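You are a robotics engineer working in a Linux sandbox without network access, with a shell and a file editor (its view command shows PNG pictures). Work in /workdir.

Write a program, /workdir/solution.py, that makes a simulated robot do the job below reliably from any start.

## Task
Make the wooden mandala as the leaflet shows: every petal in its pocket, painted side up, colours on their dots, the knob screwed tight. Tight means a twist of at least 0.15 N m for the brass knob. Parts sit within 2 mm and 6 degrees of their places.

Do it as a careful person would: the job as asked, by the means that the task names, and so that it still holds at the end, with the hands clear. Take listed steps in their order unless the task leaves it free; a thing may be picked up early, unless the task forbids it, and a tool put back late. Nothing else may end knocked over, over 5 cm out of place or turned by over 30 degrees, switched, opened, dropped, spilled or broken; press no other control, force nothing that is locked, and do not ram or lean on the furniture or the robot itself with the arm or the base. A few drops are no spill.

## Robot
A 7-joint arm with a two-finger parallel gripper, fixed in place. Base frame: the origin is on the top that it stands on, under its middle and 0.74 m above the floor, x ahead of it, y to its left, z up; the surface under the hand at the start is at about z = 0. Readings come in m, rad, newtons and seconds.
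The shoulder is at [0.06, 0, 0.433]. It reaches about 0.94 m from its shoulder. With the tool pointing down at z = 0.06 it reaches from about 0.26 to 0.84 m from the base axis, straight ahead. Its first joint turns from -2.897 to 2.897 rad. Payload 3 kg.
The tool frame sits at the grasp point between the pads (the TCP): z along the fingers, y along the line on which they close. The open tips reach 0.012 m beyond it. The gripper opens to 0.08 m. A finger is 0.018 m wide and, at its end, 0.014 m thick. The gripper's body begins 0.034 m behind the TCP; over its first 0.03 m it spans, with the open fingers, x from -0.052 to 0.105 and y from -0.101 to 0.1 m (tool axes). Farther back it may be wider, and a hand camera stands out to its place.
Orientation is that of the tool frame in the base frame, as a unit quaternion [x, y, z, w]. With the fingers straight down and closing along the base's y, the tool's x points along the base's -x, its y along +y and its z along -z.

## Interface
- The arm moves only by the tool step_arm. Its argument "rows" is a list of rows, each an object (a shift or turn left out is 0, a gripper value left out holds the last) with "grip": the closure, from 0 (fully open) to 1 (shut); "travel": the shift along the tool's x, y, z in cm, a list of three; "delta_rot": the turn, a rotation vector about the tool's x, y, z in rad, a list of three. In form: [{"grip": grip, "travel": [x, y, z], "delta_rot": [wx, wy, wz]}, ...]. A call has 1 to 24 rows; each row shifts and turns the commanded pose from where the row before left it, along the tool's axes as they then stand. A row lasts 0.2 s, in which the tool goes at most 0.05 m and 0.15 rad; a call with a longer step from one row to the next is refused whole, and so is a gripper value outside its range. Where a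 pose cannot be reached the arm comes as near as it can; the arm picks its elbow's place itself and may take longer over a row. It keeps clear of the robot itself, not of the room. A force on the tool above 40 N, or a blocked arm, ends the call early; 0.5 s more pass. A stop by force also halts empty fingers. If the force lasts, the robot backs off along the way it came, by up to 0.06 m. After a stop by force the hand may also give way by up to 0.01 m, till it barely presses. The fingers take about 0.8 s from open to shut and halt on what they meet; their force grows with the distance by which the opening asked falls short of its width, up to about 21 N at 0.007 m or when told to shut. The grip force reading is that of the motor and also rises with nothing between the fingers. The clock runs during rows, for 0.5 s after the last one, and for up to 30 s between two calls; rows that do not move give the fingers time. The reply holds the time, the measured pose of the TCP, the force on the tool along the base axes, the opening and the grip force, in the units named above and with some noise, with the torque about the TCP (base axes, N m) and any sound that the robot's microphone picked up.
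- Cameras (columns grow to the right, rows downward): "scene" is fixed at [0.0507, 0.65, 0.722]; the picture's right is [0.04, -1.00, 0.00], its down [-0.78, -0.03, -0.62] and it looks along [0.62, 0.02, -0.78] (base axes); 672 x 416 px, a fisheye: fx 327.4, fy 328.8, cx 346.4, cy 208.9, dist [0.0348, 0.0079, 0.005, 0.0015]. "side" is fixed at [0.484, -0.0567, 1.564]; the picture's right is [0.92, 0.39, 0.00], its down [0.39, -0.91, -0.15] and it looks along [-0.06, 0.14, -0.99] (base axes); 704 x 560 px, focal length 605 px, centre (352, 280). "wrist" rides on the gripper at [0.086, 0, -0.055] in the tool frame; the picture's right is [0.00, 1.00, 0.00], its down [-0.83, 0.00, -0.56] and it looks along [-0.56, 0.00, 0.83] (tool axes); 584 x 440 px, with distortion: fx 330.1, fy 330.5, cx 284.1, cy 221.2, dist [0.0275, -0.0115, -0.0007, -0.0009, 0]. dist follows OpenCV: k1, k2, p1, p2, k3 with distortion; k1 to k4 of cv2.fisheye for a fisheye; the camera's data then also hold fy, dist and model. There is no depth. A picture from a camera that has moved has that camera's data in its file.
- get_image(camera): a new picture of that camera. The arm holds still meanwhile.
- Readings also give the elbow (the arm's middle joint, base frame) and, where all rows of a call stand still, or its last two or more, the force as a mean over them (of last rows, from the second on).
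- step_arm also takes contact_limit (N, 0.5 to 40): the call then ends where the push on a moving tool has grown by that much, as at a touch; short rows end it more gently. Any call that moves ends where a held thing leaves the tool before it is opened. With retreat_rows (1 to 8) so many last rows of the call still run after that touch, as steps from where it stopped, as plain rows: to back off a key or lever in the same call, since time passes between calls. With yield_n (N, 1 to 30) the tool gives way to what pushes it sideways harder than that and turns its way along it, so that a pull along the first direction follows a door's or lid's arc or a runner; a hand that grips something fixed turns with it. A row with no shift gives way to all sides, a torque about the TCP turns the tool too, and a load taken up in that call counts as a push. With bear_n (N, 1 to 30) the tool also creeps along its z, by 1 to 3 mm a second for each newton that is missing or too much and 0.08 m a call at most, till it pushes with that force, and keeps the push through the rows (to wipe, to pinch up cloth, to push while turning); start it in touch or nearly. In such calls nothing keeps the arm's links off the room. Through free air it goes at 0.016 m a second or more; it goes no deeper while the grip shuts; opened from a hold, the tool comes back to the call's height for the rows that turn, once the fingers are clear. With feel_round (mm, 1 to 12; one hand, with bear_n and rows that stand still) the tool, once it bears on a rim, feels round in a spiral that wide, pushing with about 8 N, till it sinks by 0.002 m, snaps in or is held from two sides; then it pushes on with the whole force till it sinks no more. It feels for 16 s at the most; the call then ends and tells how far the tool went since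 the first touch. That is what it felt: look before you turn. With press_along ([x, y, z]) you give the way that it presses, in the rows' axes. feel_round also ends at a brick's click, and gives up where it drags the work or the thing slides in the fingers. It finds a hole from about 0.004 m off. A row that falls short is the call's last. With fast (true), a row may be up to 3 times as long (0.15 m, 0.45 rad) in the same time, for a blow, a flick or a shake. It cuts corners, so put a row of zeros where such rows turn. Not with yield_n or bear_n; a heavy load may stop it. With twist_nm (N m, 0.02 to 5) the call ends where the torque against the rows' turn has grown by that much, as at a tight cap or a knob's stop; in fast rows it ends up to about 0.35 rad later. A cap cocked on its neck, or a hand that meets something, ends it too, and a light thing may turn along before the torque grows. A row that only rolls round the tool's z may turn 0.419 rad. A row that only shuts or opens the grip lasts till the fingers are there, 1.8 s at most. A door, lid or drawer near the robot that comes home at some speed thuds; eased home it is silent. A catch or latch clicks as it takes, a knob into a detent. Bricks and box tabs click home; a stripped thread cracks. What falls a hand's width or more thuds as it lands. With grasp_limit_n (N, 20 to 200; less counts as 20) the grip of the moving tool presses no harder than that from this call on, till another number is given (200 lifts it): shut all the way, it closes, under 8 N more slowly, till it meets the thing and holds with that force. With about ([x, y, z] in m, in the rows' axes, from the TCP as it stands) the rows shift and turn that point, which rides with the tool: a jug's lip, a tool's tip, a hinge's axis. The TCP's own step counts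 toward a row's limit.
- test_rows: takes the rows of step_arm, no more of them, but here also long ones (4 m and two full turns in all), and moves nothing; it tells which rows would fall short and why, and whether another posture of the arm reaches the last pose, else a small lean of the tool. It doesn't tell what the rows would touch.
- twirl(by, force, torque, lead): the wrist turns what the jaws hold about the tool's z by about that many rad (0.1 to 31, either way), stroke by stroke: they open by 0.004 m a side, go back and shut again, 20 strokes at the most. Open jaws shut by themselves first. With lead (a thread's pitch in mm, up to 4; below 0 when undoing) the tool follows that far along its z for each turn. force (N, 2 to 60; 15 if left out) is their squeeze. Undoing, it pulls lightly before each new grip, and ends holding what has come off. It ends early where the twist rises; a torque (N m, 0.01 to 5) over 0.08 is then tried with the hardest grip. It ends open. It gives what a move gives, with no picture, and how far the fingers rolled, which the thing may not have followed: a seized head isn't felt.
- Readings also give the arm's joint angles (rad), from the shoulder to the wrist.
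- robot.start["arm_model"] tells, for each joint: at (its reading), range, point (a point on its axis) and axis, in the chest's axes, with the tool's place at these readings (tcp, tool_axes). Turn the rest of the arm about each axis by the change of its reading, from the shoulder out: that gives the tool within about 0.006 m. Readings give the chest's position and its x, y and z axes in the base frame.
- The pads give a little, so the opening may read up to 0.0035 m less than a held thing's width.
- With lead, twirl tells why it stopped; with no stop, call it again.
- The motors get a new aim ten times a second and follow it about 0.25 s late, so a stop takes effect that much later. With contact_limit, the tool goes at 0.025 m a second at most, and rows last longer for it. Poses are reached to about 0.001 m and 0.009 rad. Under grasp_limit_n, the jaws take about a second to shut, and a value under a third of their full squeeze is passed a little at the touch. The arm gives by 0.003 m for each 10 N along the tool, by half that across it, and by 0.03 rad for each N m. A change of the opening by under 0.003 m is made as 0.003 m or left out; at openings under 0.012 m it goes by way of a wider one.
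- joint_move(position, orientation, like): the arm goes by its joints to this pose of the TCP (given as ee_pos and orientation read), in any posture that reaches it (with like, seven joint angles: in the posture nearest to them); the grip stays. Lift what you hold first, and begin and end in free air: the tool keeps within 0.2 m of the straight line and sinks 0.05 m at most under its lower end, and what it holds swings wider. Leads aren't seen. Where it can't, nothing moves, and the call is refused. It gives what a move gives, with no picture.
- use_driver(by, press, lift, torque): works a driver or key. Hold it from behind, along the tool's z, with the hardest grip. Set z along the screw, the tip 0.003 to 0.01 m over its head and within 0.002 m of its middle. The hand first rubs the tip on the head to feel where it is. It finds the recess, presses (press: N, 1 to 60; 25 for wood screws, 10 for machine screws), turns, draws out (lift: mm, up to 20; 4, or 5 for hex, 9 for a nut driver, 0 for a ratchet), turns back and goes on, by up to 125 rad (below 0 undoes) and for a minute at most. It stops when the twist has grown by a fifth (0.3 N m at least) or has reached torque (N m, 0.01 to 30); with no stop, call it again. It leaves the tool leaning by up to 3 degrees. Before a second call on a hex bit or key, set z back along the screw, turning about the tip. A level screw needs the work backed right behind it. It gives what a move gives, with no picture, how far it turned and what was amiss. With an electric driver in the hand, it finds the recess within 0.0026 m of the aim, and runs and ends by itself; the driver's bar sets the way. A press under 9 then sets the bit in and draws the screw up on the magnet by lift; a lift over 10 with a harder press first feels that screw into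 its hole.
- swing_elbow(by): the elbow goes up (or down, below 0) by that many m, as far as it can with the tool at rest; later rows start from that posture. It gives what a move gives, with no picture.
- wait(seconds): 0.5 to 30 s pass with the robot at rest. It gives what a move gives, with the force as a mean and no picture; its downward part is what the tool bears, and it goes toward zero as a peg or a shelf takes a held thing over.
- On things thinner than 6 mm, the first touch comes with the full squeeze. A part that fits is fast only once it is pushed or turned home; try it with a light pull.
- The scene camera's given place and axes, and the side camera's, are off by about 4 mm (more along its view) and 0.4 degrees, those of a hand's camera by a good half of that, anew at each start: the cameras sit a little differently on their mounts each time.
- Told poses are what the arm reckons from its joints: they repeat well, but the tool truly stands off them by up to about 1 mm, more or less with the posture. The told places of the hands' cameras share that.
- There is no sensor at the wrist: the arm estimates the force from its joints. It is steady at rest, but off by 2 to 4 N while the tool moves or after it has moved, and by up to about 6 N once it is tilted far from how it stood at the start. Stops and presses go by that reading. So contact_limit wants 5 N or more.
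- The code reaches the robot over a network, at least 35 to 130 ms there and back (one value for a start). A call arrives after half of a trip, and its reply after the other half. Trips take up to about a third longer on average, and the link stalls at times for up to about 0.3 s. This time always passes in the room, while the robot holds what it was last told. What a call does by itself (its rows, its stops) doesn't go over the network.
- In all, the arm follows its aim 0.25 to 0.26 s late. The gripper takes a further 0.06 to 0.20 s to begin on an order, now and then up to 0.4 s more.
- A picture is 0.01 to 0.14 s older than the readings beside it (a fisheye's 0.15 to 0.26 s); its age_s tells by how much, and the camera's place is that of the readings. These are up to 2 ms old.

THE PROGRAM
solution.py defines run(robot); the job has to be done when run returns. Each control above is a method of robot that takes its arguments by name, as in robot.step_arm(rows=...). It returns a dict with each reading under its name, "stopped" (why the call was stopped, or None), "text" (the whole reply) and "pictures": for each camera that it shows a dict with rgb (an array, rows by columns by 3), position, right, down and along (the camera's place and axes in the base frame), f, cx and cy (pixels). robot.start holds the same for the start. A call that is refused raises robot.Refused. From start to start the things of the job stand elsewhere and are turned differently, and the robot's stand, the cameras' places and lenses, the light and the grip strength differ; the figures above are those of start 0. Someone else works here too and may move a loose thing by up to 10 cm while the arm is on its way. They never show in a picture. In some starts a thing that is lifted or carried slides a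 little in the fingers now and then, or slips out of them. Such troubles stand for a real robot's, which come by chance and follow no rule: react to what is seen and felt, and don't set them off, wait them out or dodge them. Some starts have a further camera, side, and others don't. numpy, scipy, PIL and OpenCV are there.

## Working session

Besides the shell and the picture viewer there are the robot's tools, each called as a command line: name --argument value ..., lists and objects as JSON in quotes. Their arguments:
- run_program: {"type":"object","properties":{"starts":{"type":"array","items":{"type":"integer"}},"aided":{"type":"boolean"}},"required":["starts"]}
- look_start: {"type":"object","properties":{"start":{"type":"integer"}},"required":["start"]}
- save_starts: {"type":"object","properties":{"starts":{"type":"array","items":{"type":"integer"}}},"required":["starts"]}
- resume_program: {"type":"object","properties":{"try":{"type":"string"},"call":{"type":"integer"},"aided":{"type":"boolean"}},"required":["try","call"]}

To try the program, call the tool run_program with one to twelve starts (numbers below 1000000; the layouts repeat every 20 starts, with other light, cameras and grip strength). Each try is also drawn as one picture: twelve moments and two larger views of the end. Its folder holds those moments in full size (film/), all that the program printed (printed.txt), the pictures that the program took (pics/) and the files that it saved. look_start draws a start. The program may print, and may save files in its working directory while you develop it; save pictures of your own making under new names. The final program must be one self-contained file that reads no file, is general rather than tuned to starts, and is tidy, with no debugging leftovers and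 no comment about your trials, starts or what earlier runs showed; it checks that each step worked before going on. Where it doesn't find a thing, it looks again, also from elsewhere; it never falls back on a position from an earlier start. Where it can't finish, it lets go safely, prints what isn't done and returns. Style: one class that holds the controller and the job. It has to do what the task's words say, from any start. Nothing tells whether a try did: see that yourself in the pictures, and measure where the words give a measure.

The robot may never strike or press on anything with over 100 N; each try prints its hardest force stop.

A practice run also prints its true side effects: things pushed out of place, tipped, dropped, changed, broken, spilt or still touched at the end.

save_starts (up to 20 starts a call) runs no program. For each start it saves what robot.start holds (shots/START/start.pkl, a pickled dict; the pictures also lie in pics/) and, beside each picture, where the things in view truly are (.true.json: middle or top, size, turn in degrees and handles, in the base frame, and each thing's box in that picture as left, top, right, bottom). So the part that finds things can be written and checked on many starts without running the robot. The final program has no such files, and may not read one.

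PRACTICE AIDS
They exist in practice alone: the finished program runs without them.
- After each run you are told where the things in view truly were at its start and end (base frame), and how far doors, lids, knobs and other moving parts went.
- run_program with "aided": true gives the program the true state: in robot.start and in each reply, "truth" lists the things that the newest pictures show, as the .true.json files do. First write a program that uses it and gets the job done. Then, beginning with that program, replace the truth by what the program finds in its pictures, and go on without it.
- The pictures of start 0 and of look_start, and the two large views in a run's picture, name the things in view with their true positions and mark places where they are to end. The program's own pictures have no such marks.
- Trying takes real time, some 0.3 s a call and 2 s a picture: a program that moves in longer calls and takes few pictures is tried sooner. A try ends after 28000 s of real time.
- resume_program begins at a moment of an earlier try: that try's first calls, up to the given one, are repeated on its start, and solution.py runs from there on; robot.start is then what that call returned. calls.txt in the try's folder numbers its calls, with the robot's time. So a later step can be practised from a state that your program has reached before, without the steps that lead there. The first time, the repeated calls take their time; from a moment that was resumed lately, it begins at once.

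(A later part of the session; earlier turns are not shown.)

View /workdir/v/side0.png

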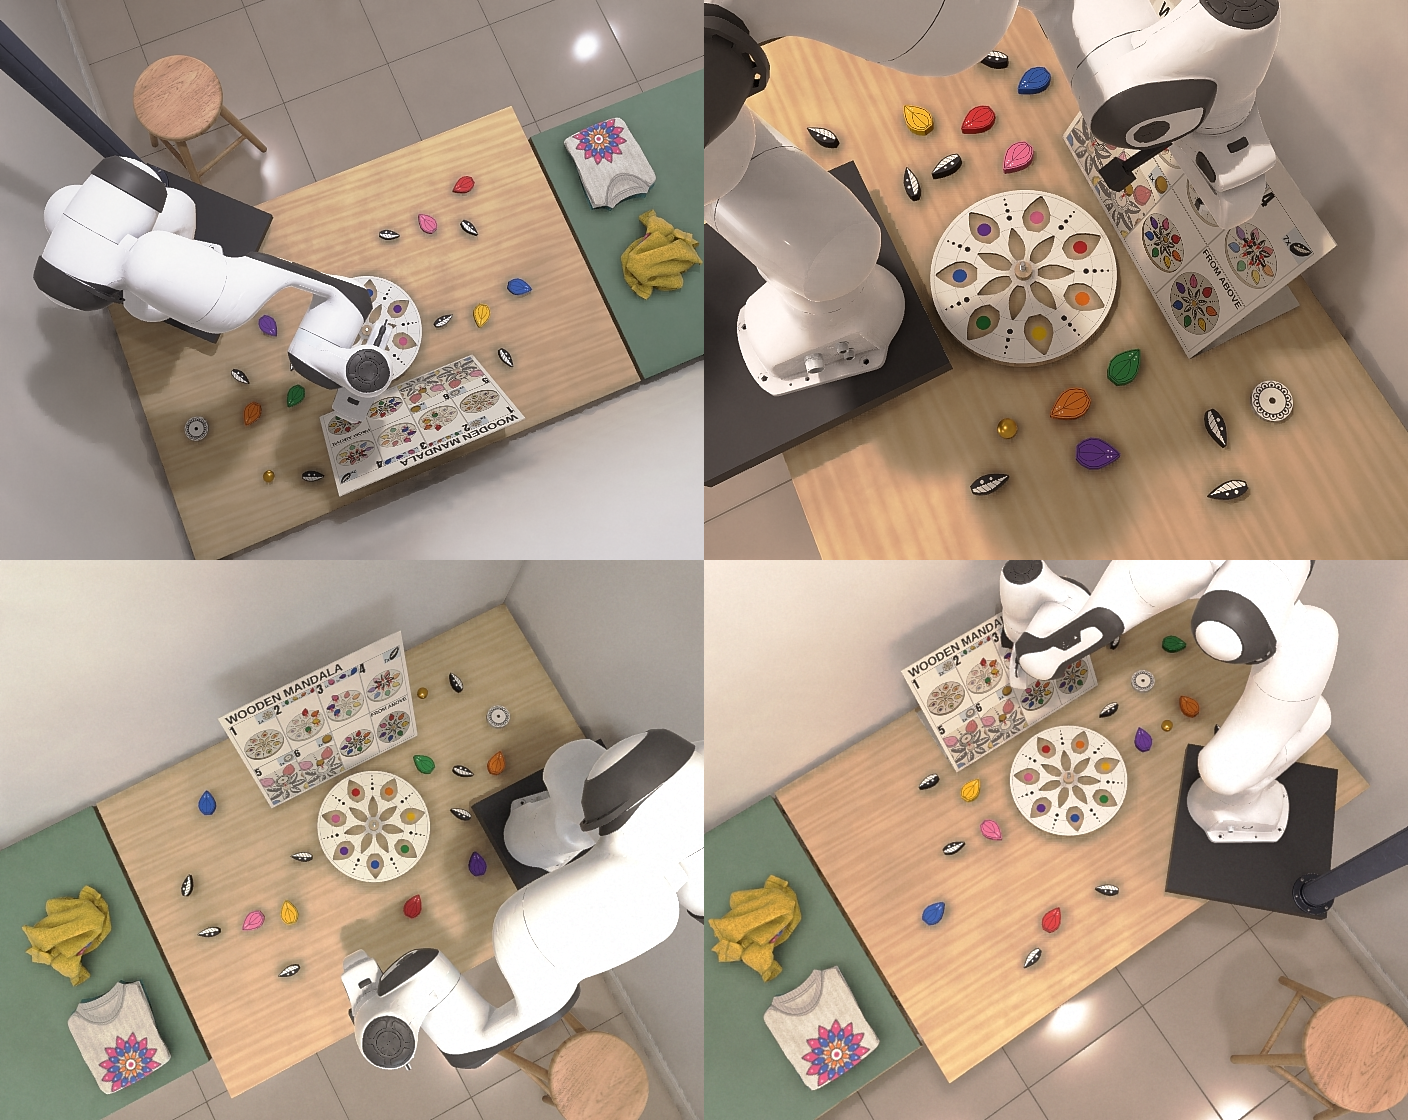

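View /workdir/v/wrist0.png

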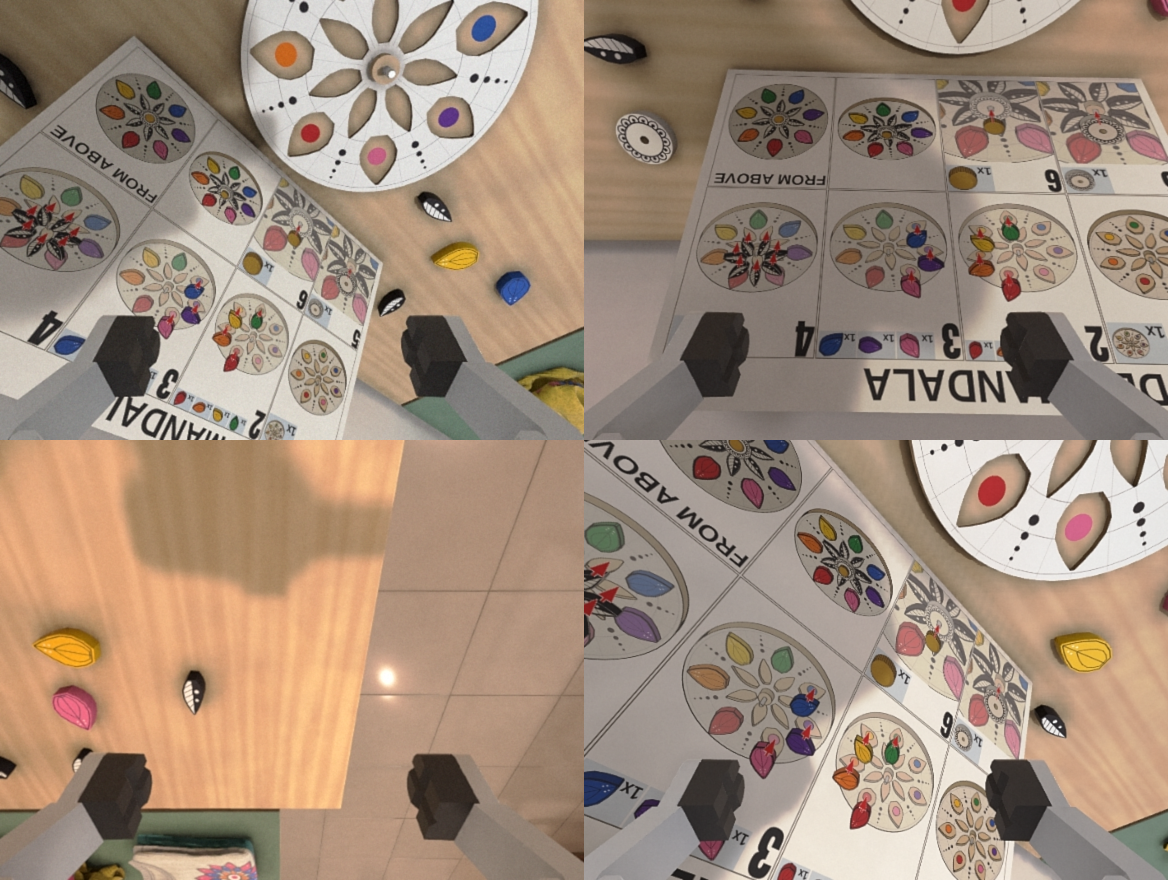

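View /workdir/v/side4.png

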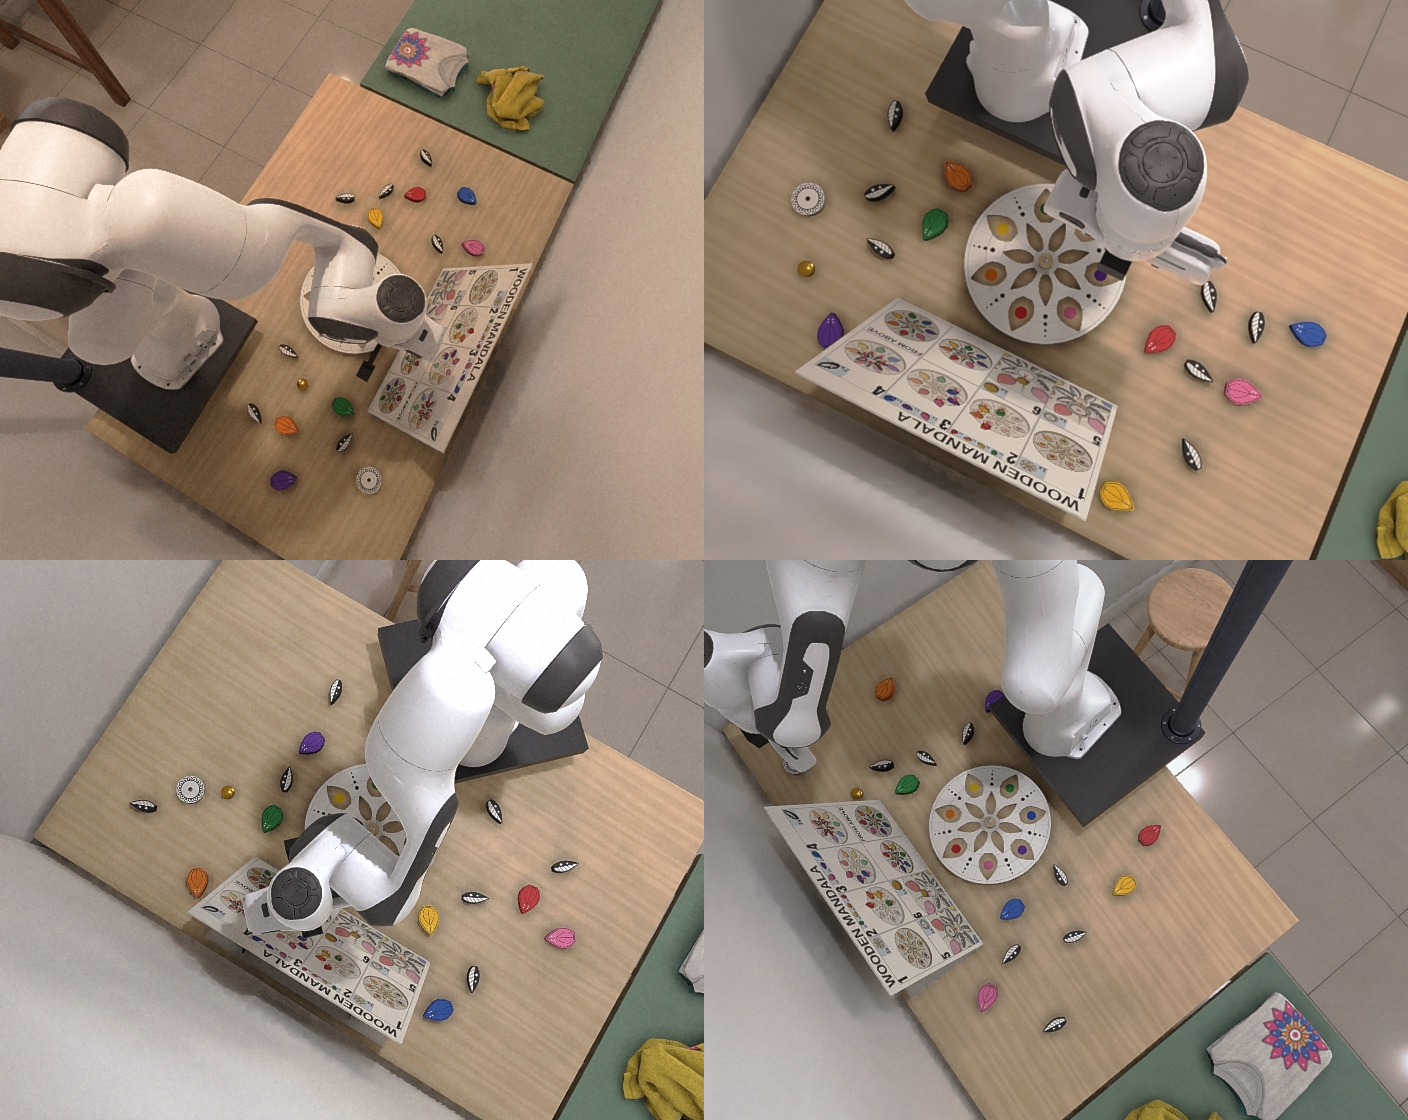

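View /workdir/v/side8.png

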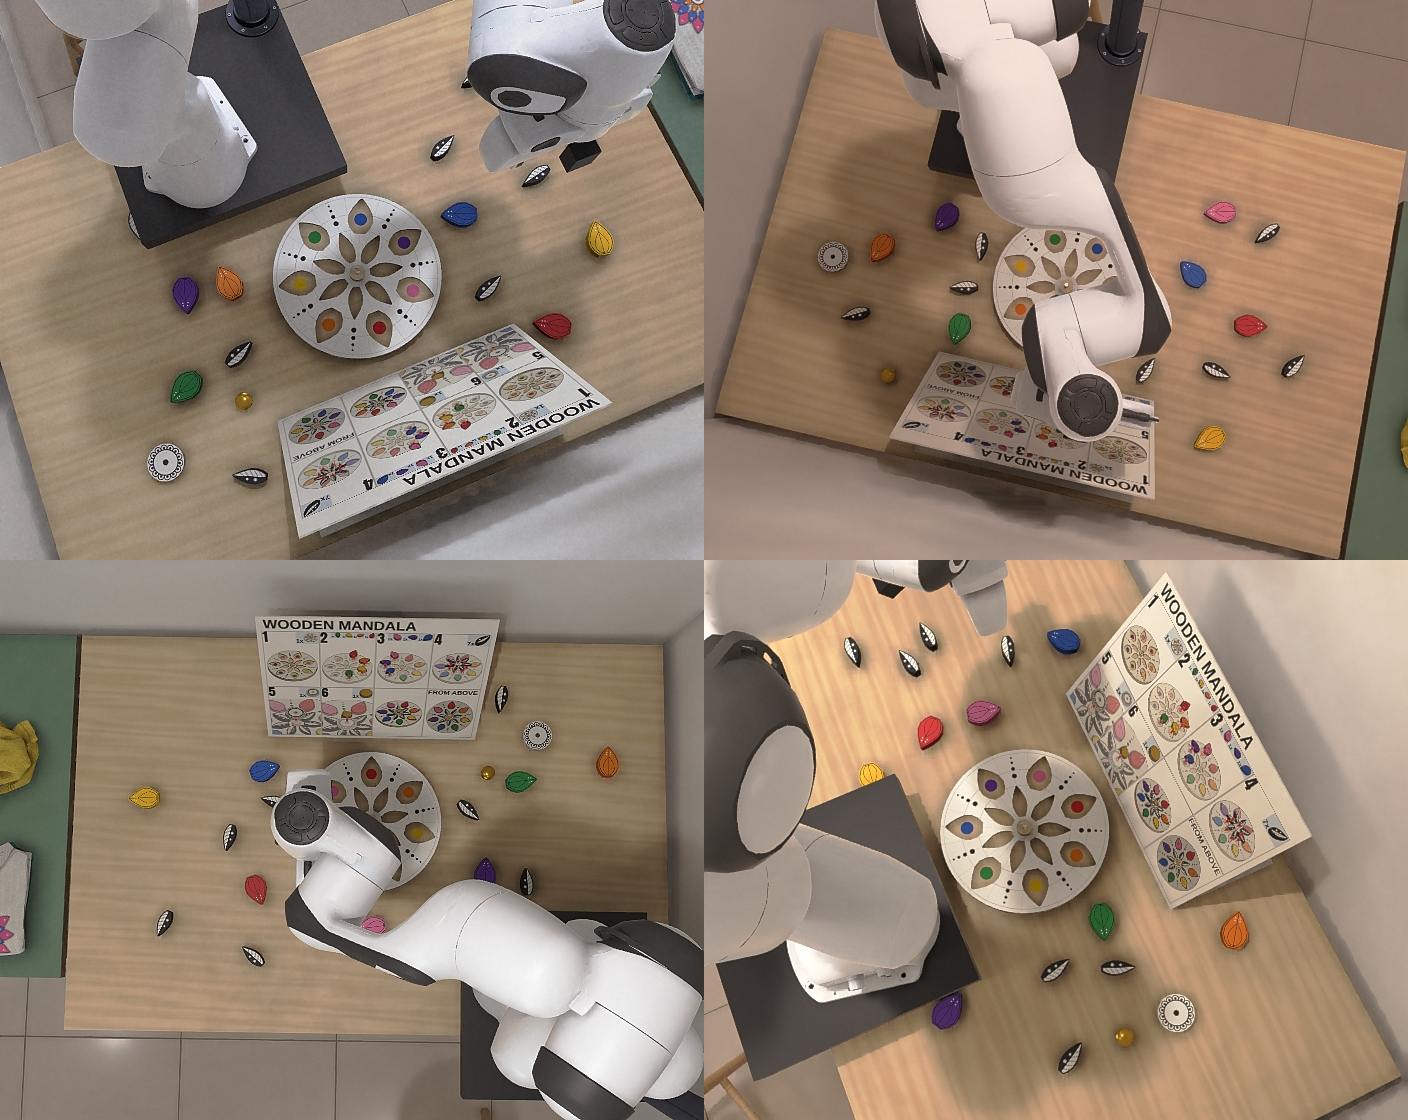

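View /workdir/v/side12.png

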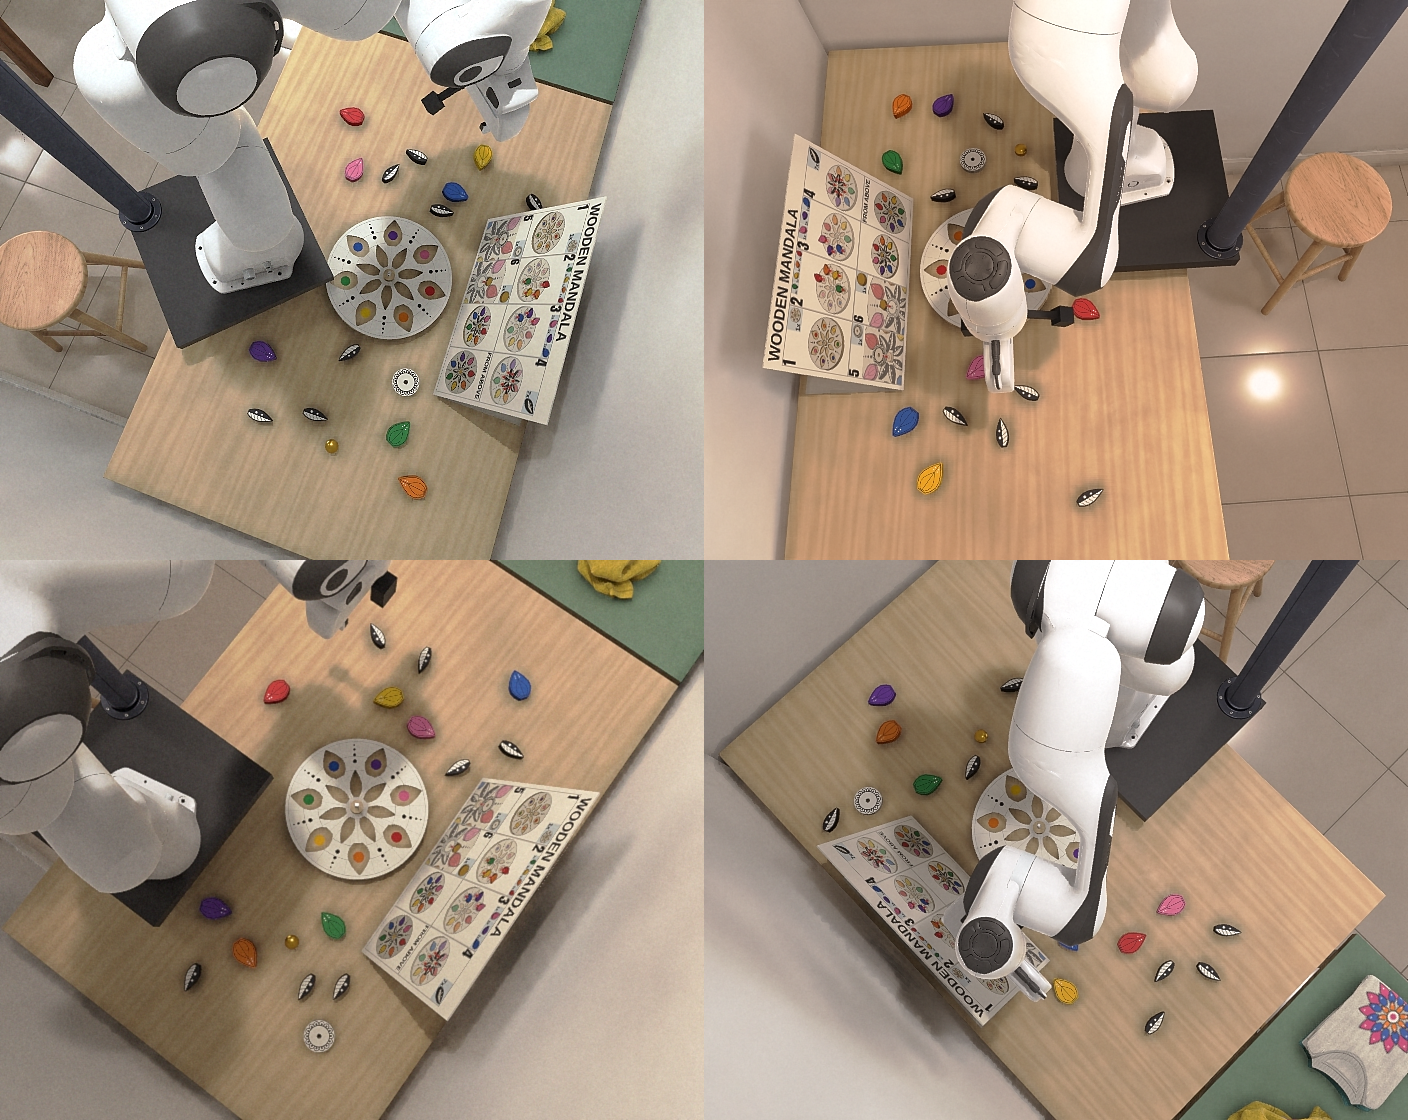

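View /workdir/v/side16.png

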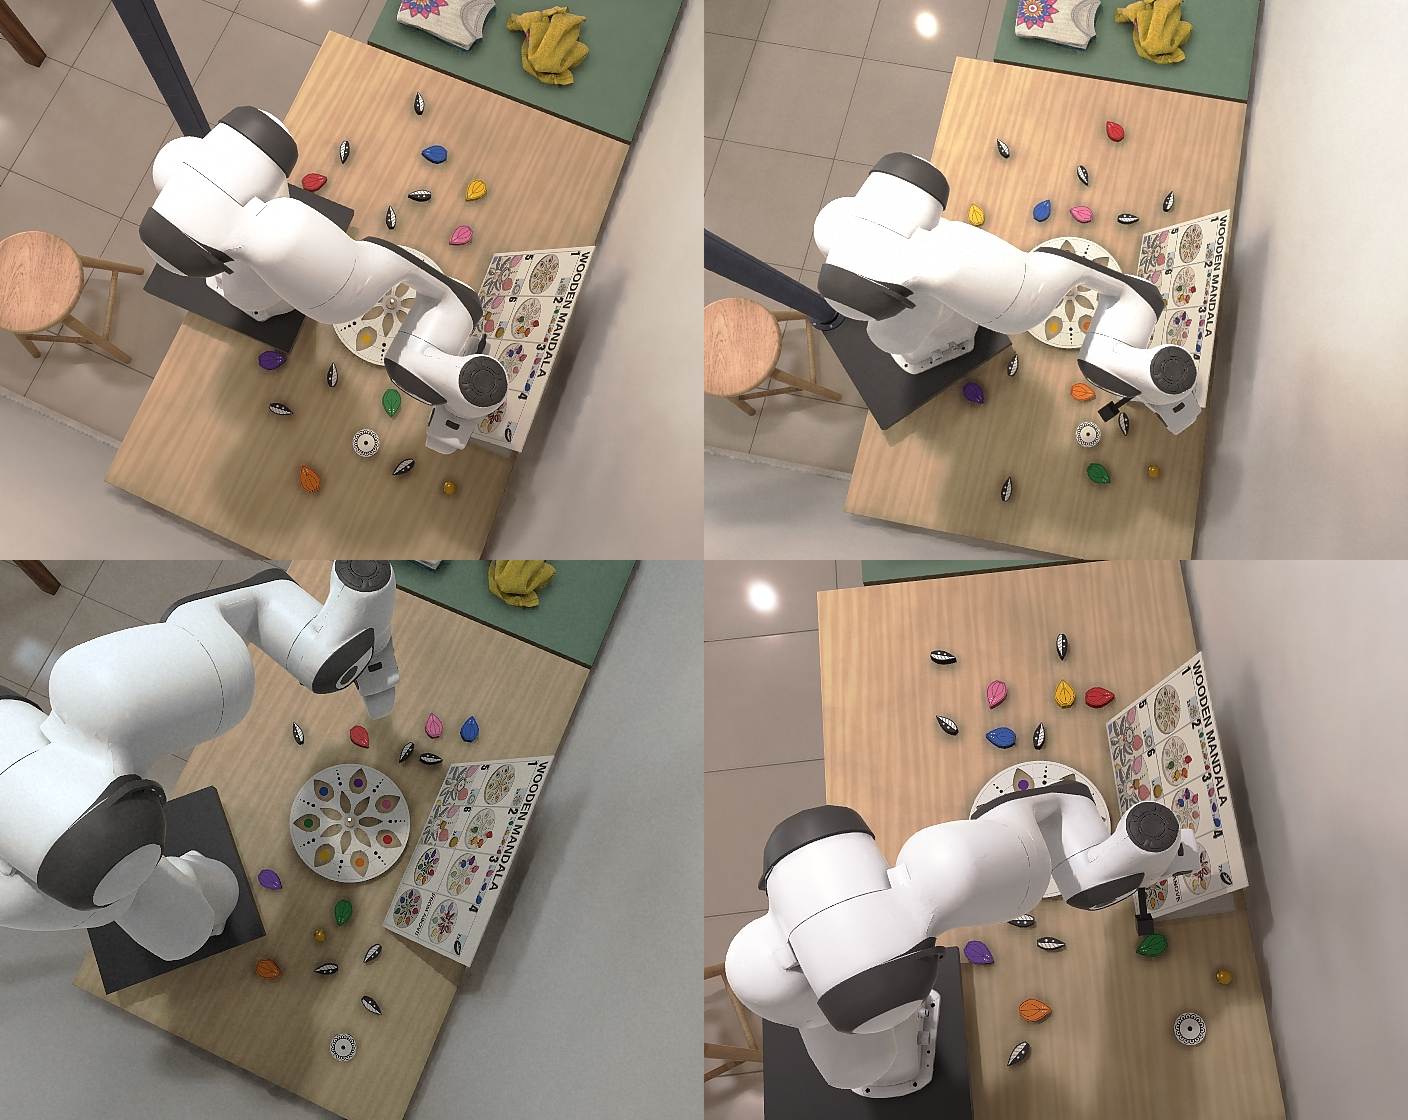

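```bash
cd /workdir; python3 -c "
import json,pickle,numpy as np
for s in range(20):
    d=pickle.load(open(f'shots/{s}/start.pkl','rb'))
    t=json.load(open(f'shots/{s}/pics/000_side.true.json'))['things']
    print(s,d['ee_pos'],d['orientation'],d['chest position'],d['joint angles'], list(d['pictures']), np.round(d['pictures']['scene']['position'],2), d['pictures']['wrist']['f'])
    r=[(np.hypot(*x['centre'][:2]),np.degrees(np.arctan2(x['centre'][1],x['centre'][0]))) for x in t]
    print('   ',len(t),' '.join(f'{a:.2f}/{b:.0f}' for a,b in r), set(x['tilt'] for x in t), set(tuple(x['size']) for x in t), set(tuple(x['foot_top_z']) for x in t))
"
```

```text
0 [0.5045, -0.0505, 0.3238] [0.0, 1.0, 0.0, 0.0] [0.0, 0.0, 0.4331] [0.26, -0.148, -0.377, 2.534, -0.08, 0.747, -0.054] ['scene', 'wrist', 'side'] [0.05 0.65 0.72] 330.1
    16 0.75/42 0.39/-42 0.76/15 0.41/-25 0.85/21 0.24/-9 0.63/36 0.53/35 0.35/-16 0.66/13 0.29/-39 0.74/33 0.60/-34 0.84/8 0.39/-63 0.54/-44 {0} {(0.028, 0.028, 0.017), (0.058, 0.058, 0.012), (0.054, 0.024, 0.019), (0.061, 0.042, 0.016)} {(0.0, 0.019), (0.0, 0.012), (0.0, 0.017), (0.0, 0.016)}
1 [0.4798, -0.1116, 0.3151] [0.0, 1.0, -0.001, 0.0] [0.0, 0.0002, 0.4331] [0.396, -0.197, -0.667, 2.58, -0.187, 0.726, -0.122] ['scene', 'wrist', 'side'] [ 0.22 -0.5   0.56] 330.1
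    16 0.44/35 0.36/-41 0.41/48 0.43/-31 0.55/31 0.42/-49 0.41/23 0.29/42 0.60/-47 0.36/71 0.31/-66 0.56/39 0.57/-39 0.34/36 0.64/-34 0.29/-52 {0} {(0.028, 0.028, 0.017), (0.058, 0.058, 0.012), (0.054, 0.024, 0.019), (0.061, 0.042, 0.016)} {(0.0, 0.019), (0.0, 0.012), (0.0, 0.017), (0.0, 0.016)}
2 [0.5461, 0.1222, 0.2602] [0.0, 1.0, 0.0, 0.0] [-0.0001, -0.0, 0.433] [0.241, 0.14, 0.007, 2.391, -0.002, 0.611, 0.248] ['scene', 'wrist', 'side'] [0.4  0.65 0.72] 330.1
    16 0.37/3 0.20/-86 0.66/-10 0.34/-58 0.84/-32 0.18/0 0.75/-10 0.72/1 0.21/-39 0.86/-10 0.24/-65 0.89/-18 0.44/-90 0.61/-21 0.31/-99 0.46/-79 {0} {(0.028, 0.028, 0.017), (0.058, 0.058, 0.012), (0.054, 0.024, 0.019), (0.061, 0.042, 0.016)} {(0.0, 0.019), (0.0, 0.012), (0.0, 0.017), (0.0, 0.016)}
3 [0.5263, -0.1907, 0.2572] [0.0, 1.0, 0.0, 0.0] [-0.0002, 0.0001, 0.4329] [-0.787, 0.164, 0.393, 2.382, -0.11, 0.609, -0.311] ['scene', 'wrist', 'side'] [0.22 0.65 0.56] 330.1
    16 0.49/39 0.31/-62 0.63/4 0.49/-65 0.73/28 0.30/-34 0.57/13 0.74/3 0.56/-50 0.58/45 0.22/-74 0.35/39 0.41/-33 0.66/17 0.42/-50 0.29/-48 {0} {(0.028, 0.028, 0.017), (0.058, 0.058, 0.012), (0.054, 0.024, 0.019), (0.061, 0.042, 0.016)} {(0.0, 0.019), (0.0, 0.012), (0.0, 0.017), (0.0, 0.016)}
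4 [0.2385, -0.4223, 0.2553] [0.0, 1.0, 0.0, 0.0] [0.0001, -0.0001, 0.4331] [-1.161, 0.047, -0.01, 2.536, 0.0, 0.557, -1.171] ['scene', 'wrist', 'side'] [ 0.22 -0.5   0.72] 330.1
    16 0.73/-24 0.31/-96 0.60/-24 0.42/-80 0.85/-31 0.39/-111 0.79/-40 0.68/-20 0.25/-61 0.84/-20 0.23/-101 0.71/-37 0.45/-89 0.58/-14 0.54/-94 0.30/-77 {0} {(0.028, 0.028, 0.017), (0.058, 0.058, 0.012), (0.054, 0.024, 0.019), (0.061, 0.042, 0.016)} {(0.0, 0.019), (0.0, 0.012), (0.0, 0.017), (0.0, 0.016)}
5 [0.2961, 0.2793, 0.3507] [-0.001, 1.0, 0.0, 0.0] [-0.0001, -0.0001, 0.433] [0.829, -0.449, 0.04, 2.752, 0.024, 0.838, 0.85] ['scene', 'wrist', 'side'] [0.05 0.5  0.56] 330.1
    16 0.53/50 0.23/-11 0.75/37 0.33/-7 0.66/71 0.58/-11 0.67/58 0.59/66 0.35/-26 0.51/63 0.26/-48 0.72/47 0.42/-14 0.60/54 0.46/-34 0.53/-22 {0} {(0.028, 0.028, 0.017), (0.058, 0.058, 0.012), (0.054, 0.024, 0.019), (0.061, 0.042, 0.016)} {(0.0, 0.019), (0.0, 0.012), (0.0, 0.017), (0.0, 0.016)}
6 [0.3327, -0.3888, 0.2638] [0.001, 1.0, 0.0, 0.0] [-0.0, -0.0003, 0.4331] [-0.916, 0.068, -0.042, 2.48, 0.005, 0.595, -0.962] ['scene', 'wrist', 'side'] [ 0.05 -0.5   0.56] 330.1
    16 0.41/6 0.65/-71 0.43/-23 0.45/-75 0.61/-19 0.32/-93 0.50/9 0.38/20 0.38/-83 0.55/-12 0.27/-116 0.22/6 0.69/-88 0.38/-10 0.58/-88 0.51/-85 {0} {(0.028, 0.028, 0.017), (0.058, 0.058, 0.012), (0.054, 0.024, 0.019), (0.061, 0.042, 0.016)} {(0.0, 0.019), (0.0, 0.012), (0.0, 0.017), (0.0, 0.016)}
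7 [0.5114, -0.2284, 0.2652] [0.0, 1.0, 0.0, 0.0] [0.0, 0.0001, 0.433] [-1.042, 0.166, 0.567, 2.374, -0.15, 0.634, -0.361] ['scene', 'wrist', 'side'] [0.22 0.5  0.56] 330.1
    16 0.31/86 0.48/-50 0.40/68 0.42/-18 0.46/34 0.21/-57 0.66/35 0.55/37 0.26/-34 0.68/48 0.47/-26 0.36/47 0.36/-25 0.49/52 0.67/-30 0.54/-20 {0} {(0.028, 0.028, 0.017), (0.058, 0.058, 0.012), (0.054, 0.024, 0.019), (0.061, 0.042, 0.016)} {(0.0, 0.019), (0.0, 0.012), (0.0, 0.017), (0.0, 0.016)}
8 [0.3016, 0.43, 0.324] [-0.001, 1.0, 0.0, 0.0] [-0.0002, 0.0, 0.433] [1.04, -0.01, 0.019, 2.384, 0.0, 0.768, 1.058] ['scene', 'wrist', 'side'] [0.05 0.65 0.56] 330.1
    16 0.66/41 0.23/-8 0.70/55 0.40/-23 0.46/54 0.25/-26 0.67/71 0.42/70 0.36/-9 0.58/64 0.17/-60 0.55/42 0.55/-11 0.50/85 0.52/-26 0.43/-11 {0} {(0.028, 0.028, 0.017), (0.058, 0.058, 0.012), (0.054, 0.024, 0.019), (0.061, 0.042, 0.016)} {(0.0, 0.019), (0.0, 0.012), (0.0, 0.017), (0.0, 0.016)}
9 [0.5069, 0.2374, 0.327] [-0.001, 1.0, 0.0, 0.0] [-0.0001, -0.0, 0.4331] [0.478, 0.019, 0.009, 2.339, 0.0, 0.784, 0.485] ['scene', 'wrist', 'side'] [0.22 0.5  0.72] 330.1
    16 0.61/61 0.36/-33 0.72/43 0.43/-2 0.46/61 0.24/-23 0.44/78 0.72/61 0.49/-26 0.55/40 0.35/-4 0.54/78 0.26/-2 0.62/51 0.45/-40 0.55/-13 {0} {(0.028, 0.028, 0.017), (0.058, 0.058, 0.012), (0.054, 0.024, 0.019), (0.061, 0.042, 0.016)} {(0.0, 0.019), (0.0, 0.012), (0.0, 0.017), (0.0, 0.016)}
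10 [0.4212, -0.2402, 0.3172] [0.0, 1.0, 0.0, 0.0] [-0.0003, 0.0002, 0.4328] [-0.553, -0.162, -0.035, 2.583, -0.009, 0.721, -0.581] ['scene', 'wrist', 'side'] [ 0.05 -0.5   0.56] 330.1
    16 0.57/-17 0.46/-110 0.85/-24 0.39/-88 0.67/-37 0.22/-66 0.33/-16 0.55/-3 0.56/-84 0.66/-24 0.19/-88 0.62/-33 0.35/-69 0.73/-7 0.48/-92 0.41/-78 {0} {(0.028, 0.028, 0.017), (0.058, 0.058, 0.012), (0.054, 0.024, 0.019), (0.061, 0.042, 0.016)} {(0.0, 0.019), (0.0, 0.012), (0.0, 0.017), (0.0, 0.016)}
11 [0.3457, 0.3249, 0.32] [-0.001, 1.0, 0.0, 0.0] [-0.0, 0.0, 0.433] [0.801, -0.173, 0.049, 2.585, 0.012, 0.728, 0.84] ['scene', 'wrist', 'side'] [0.22 0.5  0.56] 330.1
    16 0.37/54 0.59/-22 0.28/69 0.38/-19 0.63/36 0.17/-63 0.44/43 0.56/43 0.30/-32 0.55/59 0.37/-53 0.50/62 0.40/-30 0.52/73 0.50/-37 0.43/-44 {0} {(0.028, 0.028, 0.017), (0.058, 0.058, 0.012), (0.054, 0.024, 0.019), (0.061, 0.042, 0.016)} {(0.0, 0.019), (0.0, 0.012), (0.0, 0.017), (0.0, 0.016)}
12 [0.485, -0.0038, 0.318] [0.0, 1.0, 0.0, 0.0] [-0.0001, 0.0, 0.4329] [0.002, -0.188, -0.01, 2.609, -0.002, 0.721, -0.005] ['scene', 'wrist', 'side'] [ 0.22 -0.5   0.56] 330.1
    16 0.43/33 0.59/-79 0.59/0 0.49/-74 0.50/-6 0.21/-105 0.33/19 0.45/-10 0.30/-68 0.46/9 0.34/-110 0.39/9 0.37/-91 0.67/-14 0.43/-63 0.44/-90 {0} {(0.028, 0.028, 0.017), (0.058, 0.058, 0.012), (0.054, 0.024, 0.019), (0.061, 0.042, 0.016)} {(0.0, 0.019), (0.0, 0.012), (0.0, 0.017), (0.0, 0.016)}
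13 [0.2541, 0.378, 0.276] [-0.002, 1.0, 0.0, 0.0] [-0.0002, 0.0001, 0.4328] [1.045, -0.091, 0.051, 2.637, 0.009, 0.595, 1.086] ['scene', 'wrist', 'side'] [0.4  0.65 0.56] 330.1
    16 0.29/69 0.56/-27 0.71/54 0.52/-11 0.67/45 0.47/-32 0.50/50 0.64/79 0.22/-8 0.49/62 0.34/-35 0.58/61 0.40/-1 0.60/52 0.34/-16 0.25/-28 {0} {(0.028, 0.028, 0.017), (0.058, 0.058, 0.012), (0.054, 0.024, 0.019), (0.061, 0.042, 0.016)} {(0.0, 0.019), (0.0, 0.012), (0.0, 0.017), (0.0, 0.016)}
14 [0.1486, 0.4832, 0.3313] [0.0, 1.0, 0.0, 0.0] [-0.0003, -0.0002, 0.4329] [1.368, -0.028, 0.021, 2.384, 0.0, 0.787, 1.389] ['scene', 'wrist', 'side'] [0.4  0.65 0.56] 330.1
    16 0.37/86 0.31/-16 0.54/66 0.40/9 0.79/58 0.21/-14 0.57/57 0.64/69 0.43/-9 0.60/78 0.30/-36 0.73/49 0.48/-3 0.62/48 0.52/-14 0.36/-2 {0} {(0.028, 0.028, 0.017), (0.058, 0.058, 0.012), (0.054, 0.024, 0.019), (0.061, 0.042, 0.016)} {(0.0, 0.019), (0.0, 0.012), (0.0, 0.017), (0.0, 0.016)}
15 [0.5137, 0.2128, 0.313] [-0.001, 1.0, 0.0, 0.0] [-0.0001, -0.0001, 0.4328] [0.431, 0.031, 0.009, 2.365, -0.002, 0.745, 0.438] ['scene', 'wrist', 'side'] [0.05 0.5  0.56] 330.1
    16 0.49/49 0.50/-38 0.60/35 0.44/-22 0.50/33 0.51/-48 0.43/59 0.66/52 0.34/-22 0.58/63 0.23/-58 0.56/55 0.65/-22 0.52/71 0.57/-23 0.30/-33 {0} {(0.028, 0.028, 0.017), (0.058, 0.058, 0.012), (0.054, 0.024, 0.019), (0.061, 0.042, 0.016)} {(0.0, 0.019), (0.0, 0.012), (0.0, 0.017), (0.0, 0.016)}
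16 [0.4744, -0.1013, 0.3039] [0.0, 1.0, 0.0, 0.0] [0.0001, 0.0001, 0.4331] [0.401, -0.192, -0.658, 2.613, -0.185, 0.689, -0.106] ['scene', 'wrist', 'side'] [0.05 0.5  0.72] 330.1
    16 0.28/86 0.45/-50 0.55/47 0.41/-19 0.52/61 0.18/-54 0.48/36 0.34/50 0.53/-28 0.37/82 0.30/-54 0.43/52 0.27/-27 0.59/73 0.44/-32 0.62/-23 {0} {(0.028, 0.028, 0.017), (0.058, 0.058, 0.012), (0.054, 0.024, 0.019), (0.061, 0.042, 0.016)} {(0.0, 0.019), (0.0, 0.012), (0.0, 0.017), (0.0, 0.016)}
17 [0.3063, -0.3735, 0.3318] [0.0, 1.0, 0.001, 0.0] [0.0, -0.0001, 0.4331] [-0.984, -0.154, -0.003, 2.527, 0.002, 0.768, -0.988] ['scene', 'wrist', 'side'] [0.4  0.5  0.72] 330.1
    16 0.71/16 0.38/-54 0.33/39 0.51/-73 0.42/17 0.17/-87 0.48/7 0.56/14 0.21/-54 0.52/38 0.39/-97 0.57/-2 0.50/-59 0.68/-4 0.44/-66 0.61/-65 {0} {(0.028, 0.028, 0.017), (0.058, 0.058, 0.012), (0.054, 0.024, 0.019), (0.061, 0.042, 0.016)} {(0.0, 0.019), (0.0, 0.012), (0.0, 0.017), (0.0, 0.016)}
18 [0.4964, 0.2393, 0.3259] [-0.001, 1.0, 0.0, 0.0] [0.0001, 0.0001, 0.4331] [0.482, -0.003, 0.021, 2.368, 0.0, 0.775, 0.501] ['scene', 'wrist', 'side'] [0.4  0.5  0.56] 330.1
    16 0.55/25 0.24/-60 0.66/28 0.35/-24 0.77/12 0.19/-5 0.71/17 0.47/39 0.43/-36 0.61/15 0.34/-46 0.65/11 0.47/-49 0.69/37 0.47/-63 0.30/-35 {0} {(0.028, 0.028, 0.017), (0.058, 0.058, 0.012), (0.054, 0.024, 0.019), (0.061, 0.042, 0.016)} {(0.0, 0.019), (0.0, 0.012), (0.0, 0.017), (0.0, 0.016)}
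19 [0.2072, -0.4387, 0.2438] [0.001, 1.0, 0.0, 0.0] [-0.0002, 0.0, 0.4331] [-1.23, 0.087, -0.016, 2.525, 0.002, 0.529, -1.248] ['scene', 'wrist', 'side'] [0.4  0.65 0.56] 330.1
    16 0.79/-36 0.26/-85 0.76/-31 0.50/-77 0.63/-23 0.21/-49 0.71/-20 0.78/-11 0.31/-52 0.65/-30 0.22/-103 0.63/-13 0.33/-65 0.86/-27 0.53/-95 0.61/-86 {0} {(0.028, 0.028, 0.017), (0.058, 0.058, 0.012), (0.054, 0.024, 0.019), (0.061, 0.042, 0.016)} {(0.0, 0.019), (0.0, 0.012), (0.0, 0.017), (0.0, 0.016)}
```

look_start --start 1

```text
clock: 0.0
ee_pos: [0.4798, -0.1116, 0.3151]
orientation: [0.0, 1.0, -0.001, 0.0]
force: [0.0, 0.0, 0.0]
moment: [0.0, 0.0, 0.0]
finger_gap: 0.08
grasp_force: 0.1
joint angles: [0.396, -0.197, -0.667, 2.58, -0.187, 0.726, -0.122]
elbow: [0.081, -0.0459, 0.756]
chest position: [0.0, 0.0002, 0.4331]
chest axes: [[1.0, 0.0004, 0.0], [-0.0004, 1.0, 0.0], [0.0, 0.0, 1.0]]
pictures: runs/002_start1/pics/000_scene.png, runs/002_start1/pics/000_wrist.png, runs/002_start1/pics/000_side.png
```

View /workdir/runs/002_start1/pics/000_side.png

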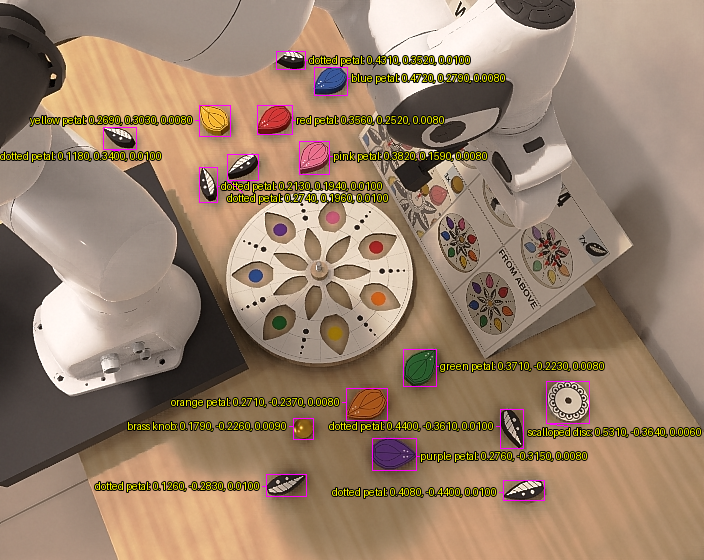

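View /workdir/v/scene0.png

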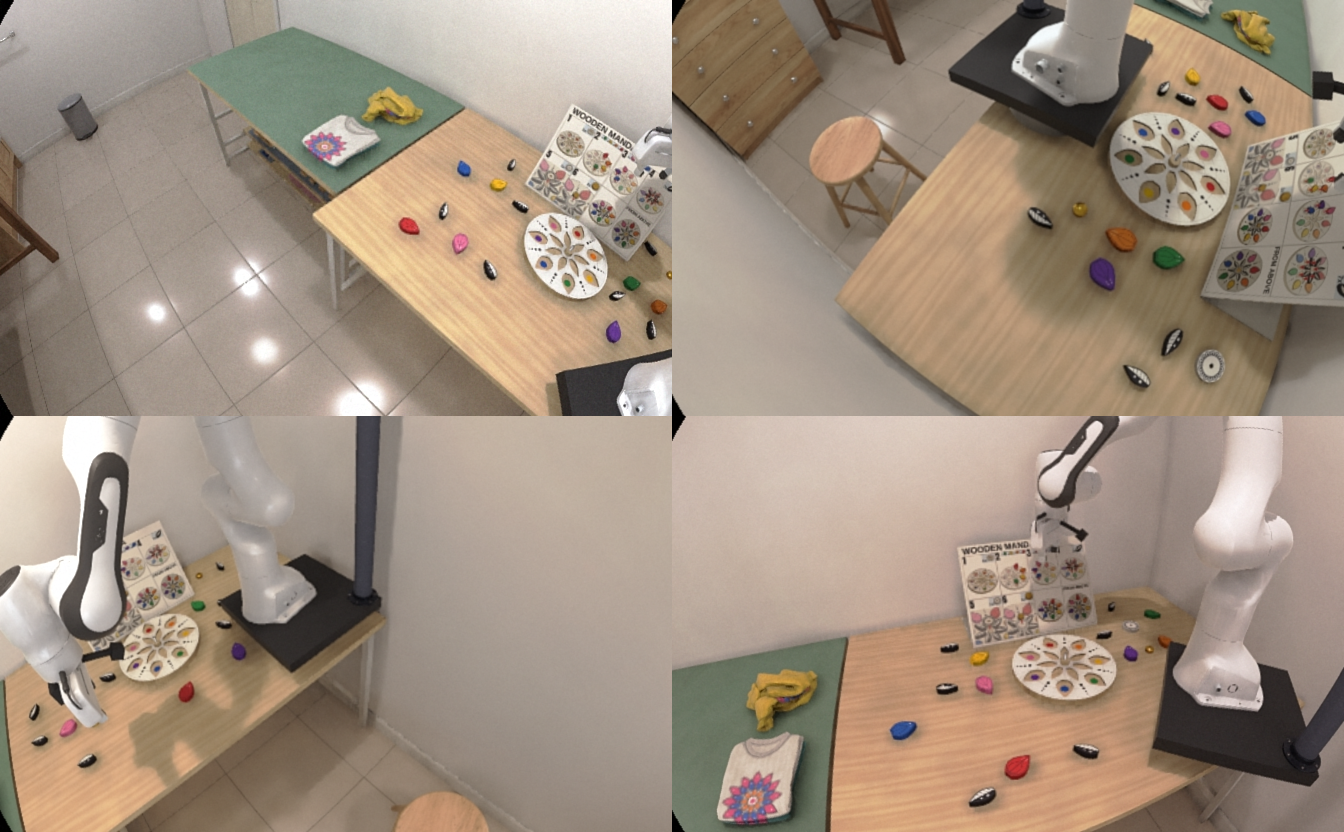

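```bash
cd /workdir; cat > solution.py <<'EOF'
import numpy as np, pickle, os
from scipy.spatial.transform import Rotation as Rot
CAM=np.array([0.086,0,-0.055])
def down(yaw,pitch=0.0):
    return Rot.from_euler('z',yaw).as_matrix()@Rot.from_euler('y',pitch).as_matrix()@np.diag([-1.,1,-1])
def run(robot):
    print(os.getcwd(), [a for a in dir(robot) if not a.startswith('_')])
    print(robot.start.keys())
    log=[]
    def go(p,R):
        try:
            r=robot.joint_move(position=list(map(float,p)),orientation=list(map(float,Rot.from_matrix(R).as_quat())))
        except robot.Refused as e:
            print('refused',e); return
        print(r['text'])
        g=robot.get_image(camera='wrist')
        print(g.keys(), g['text'])
        log.append(g)
    go([0.40,0.0,0.30],down(0,-0.35))
    go([0.38,0.12,0.22],down(0,-0.35))
    go([0.38,-0.08,0.22],down(0,-0.35))
    go([0.36,0.12,0.12],down(0,-0.35))
    go([0.36,-0.08,0.12],down(0,-0.35))
    go([0.33,0.0,0.20],down(0,0))
    go([0.33,0.0,0.12],down(0,0.0))
    go([0.33,0.0,0.25],down(0,0.5))
    r=robot.step_arm(rows=[{'travel':[0,0,-1]}]*2)
    print(r.keys(), r['text'], r['pictures'].keys())
    r=robot.test_rows(rows=[{'travel':[0,0,-100]}]*2)
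    print(r.keys(), r['text'])
    pickle.dump(log,open('log.pkl','wb'))
EOF
```

```text
(no output)
```

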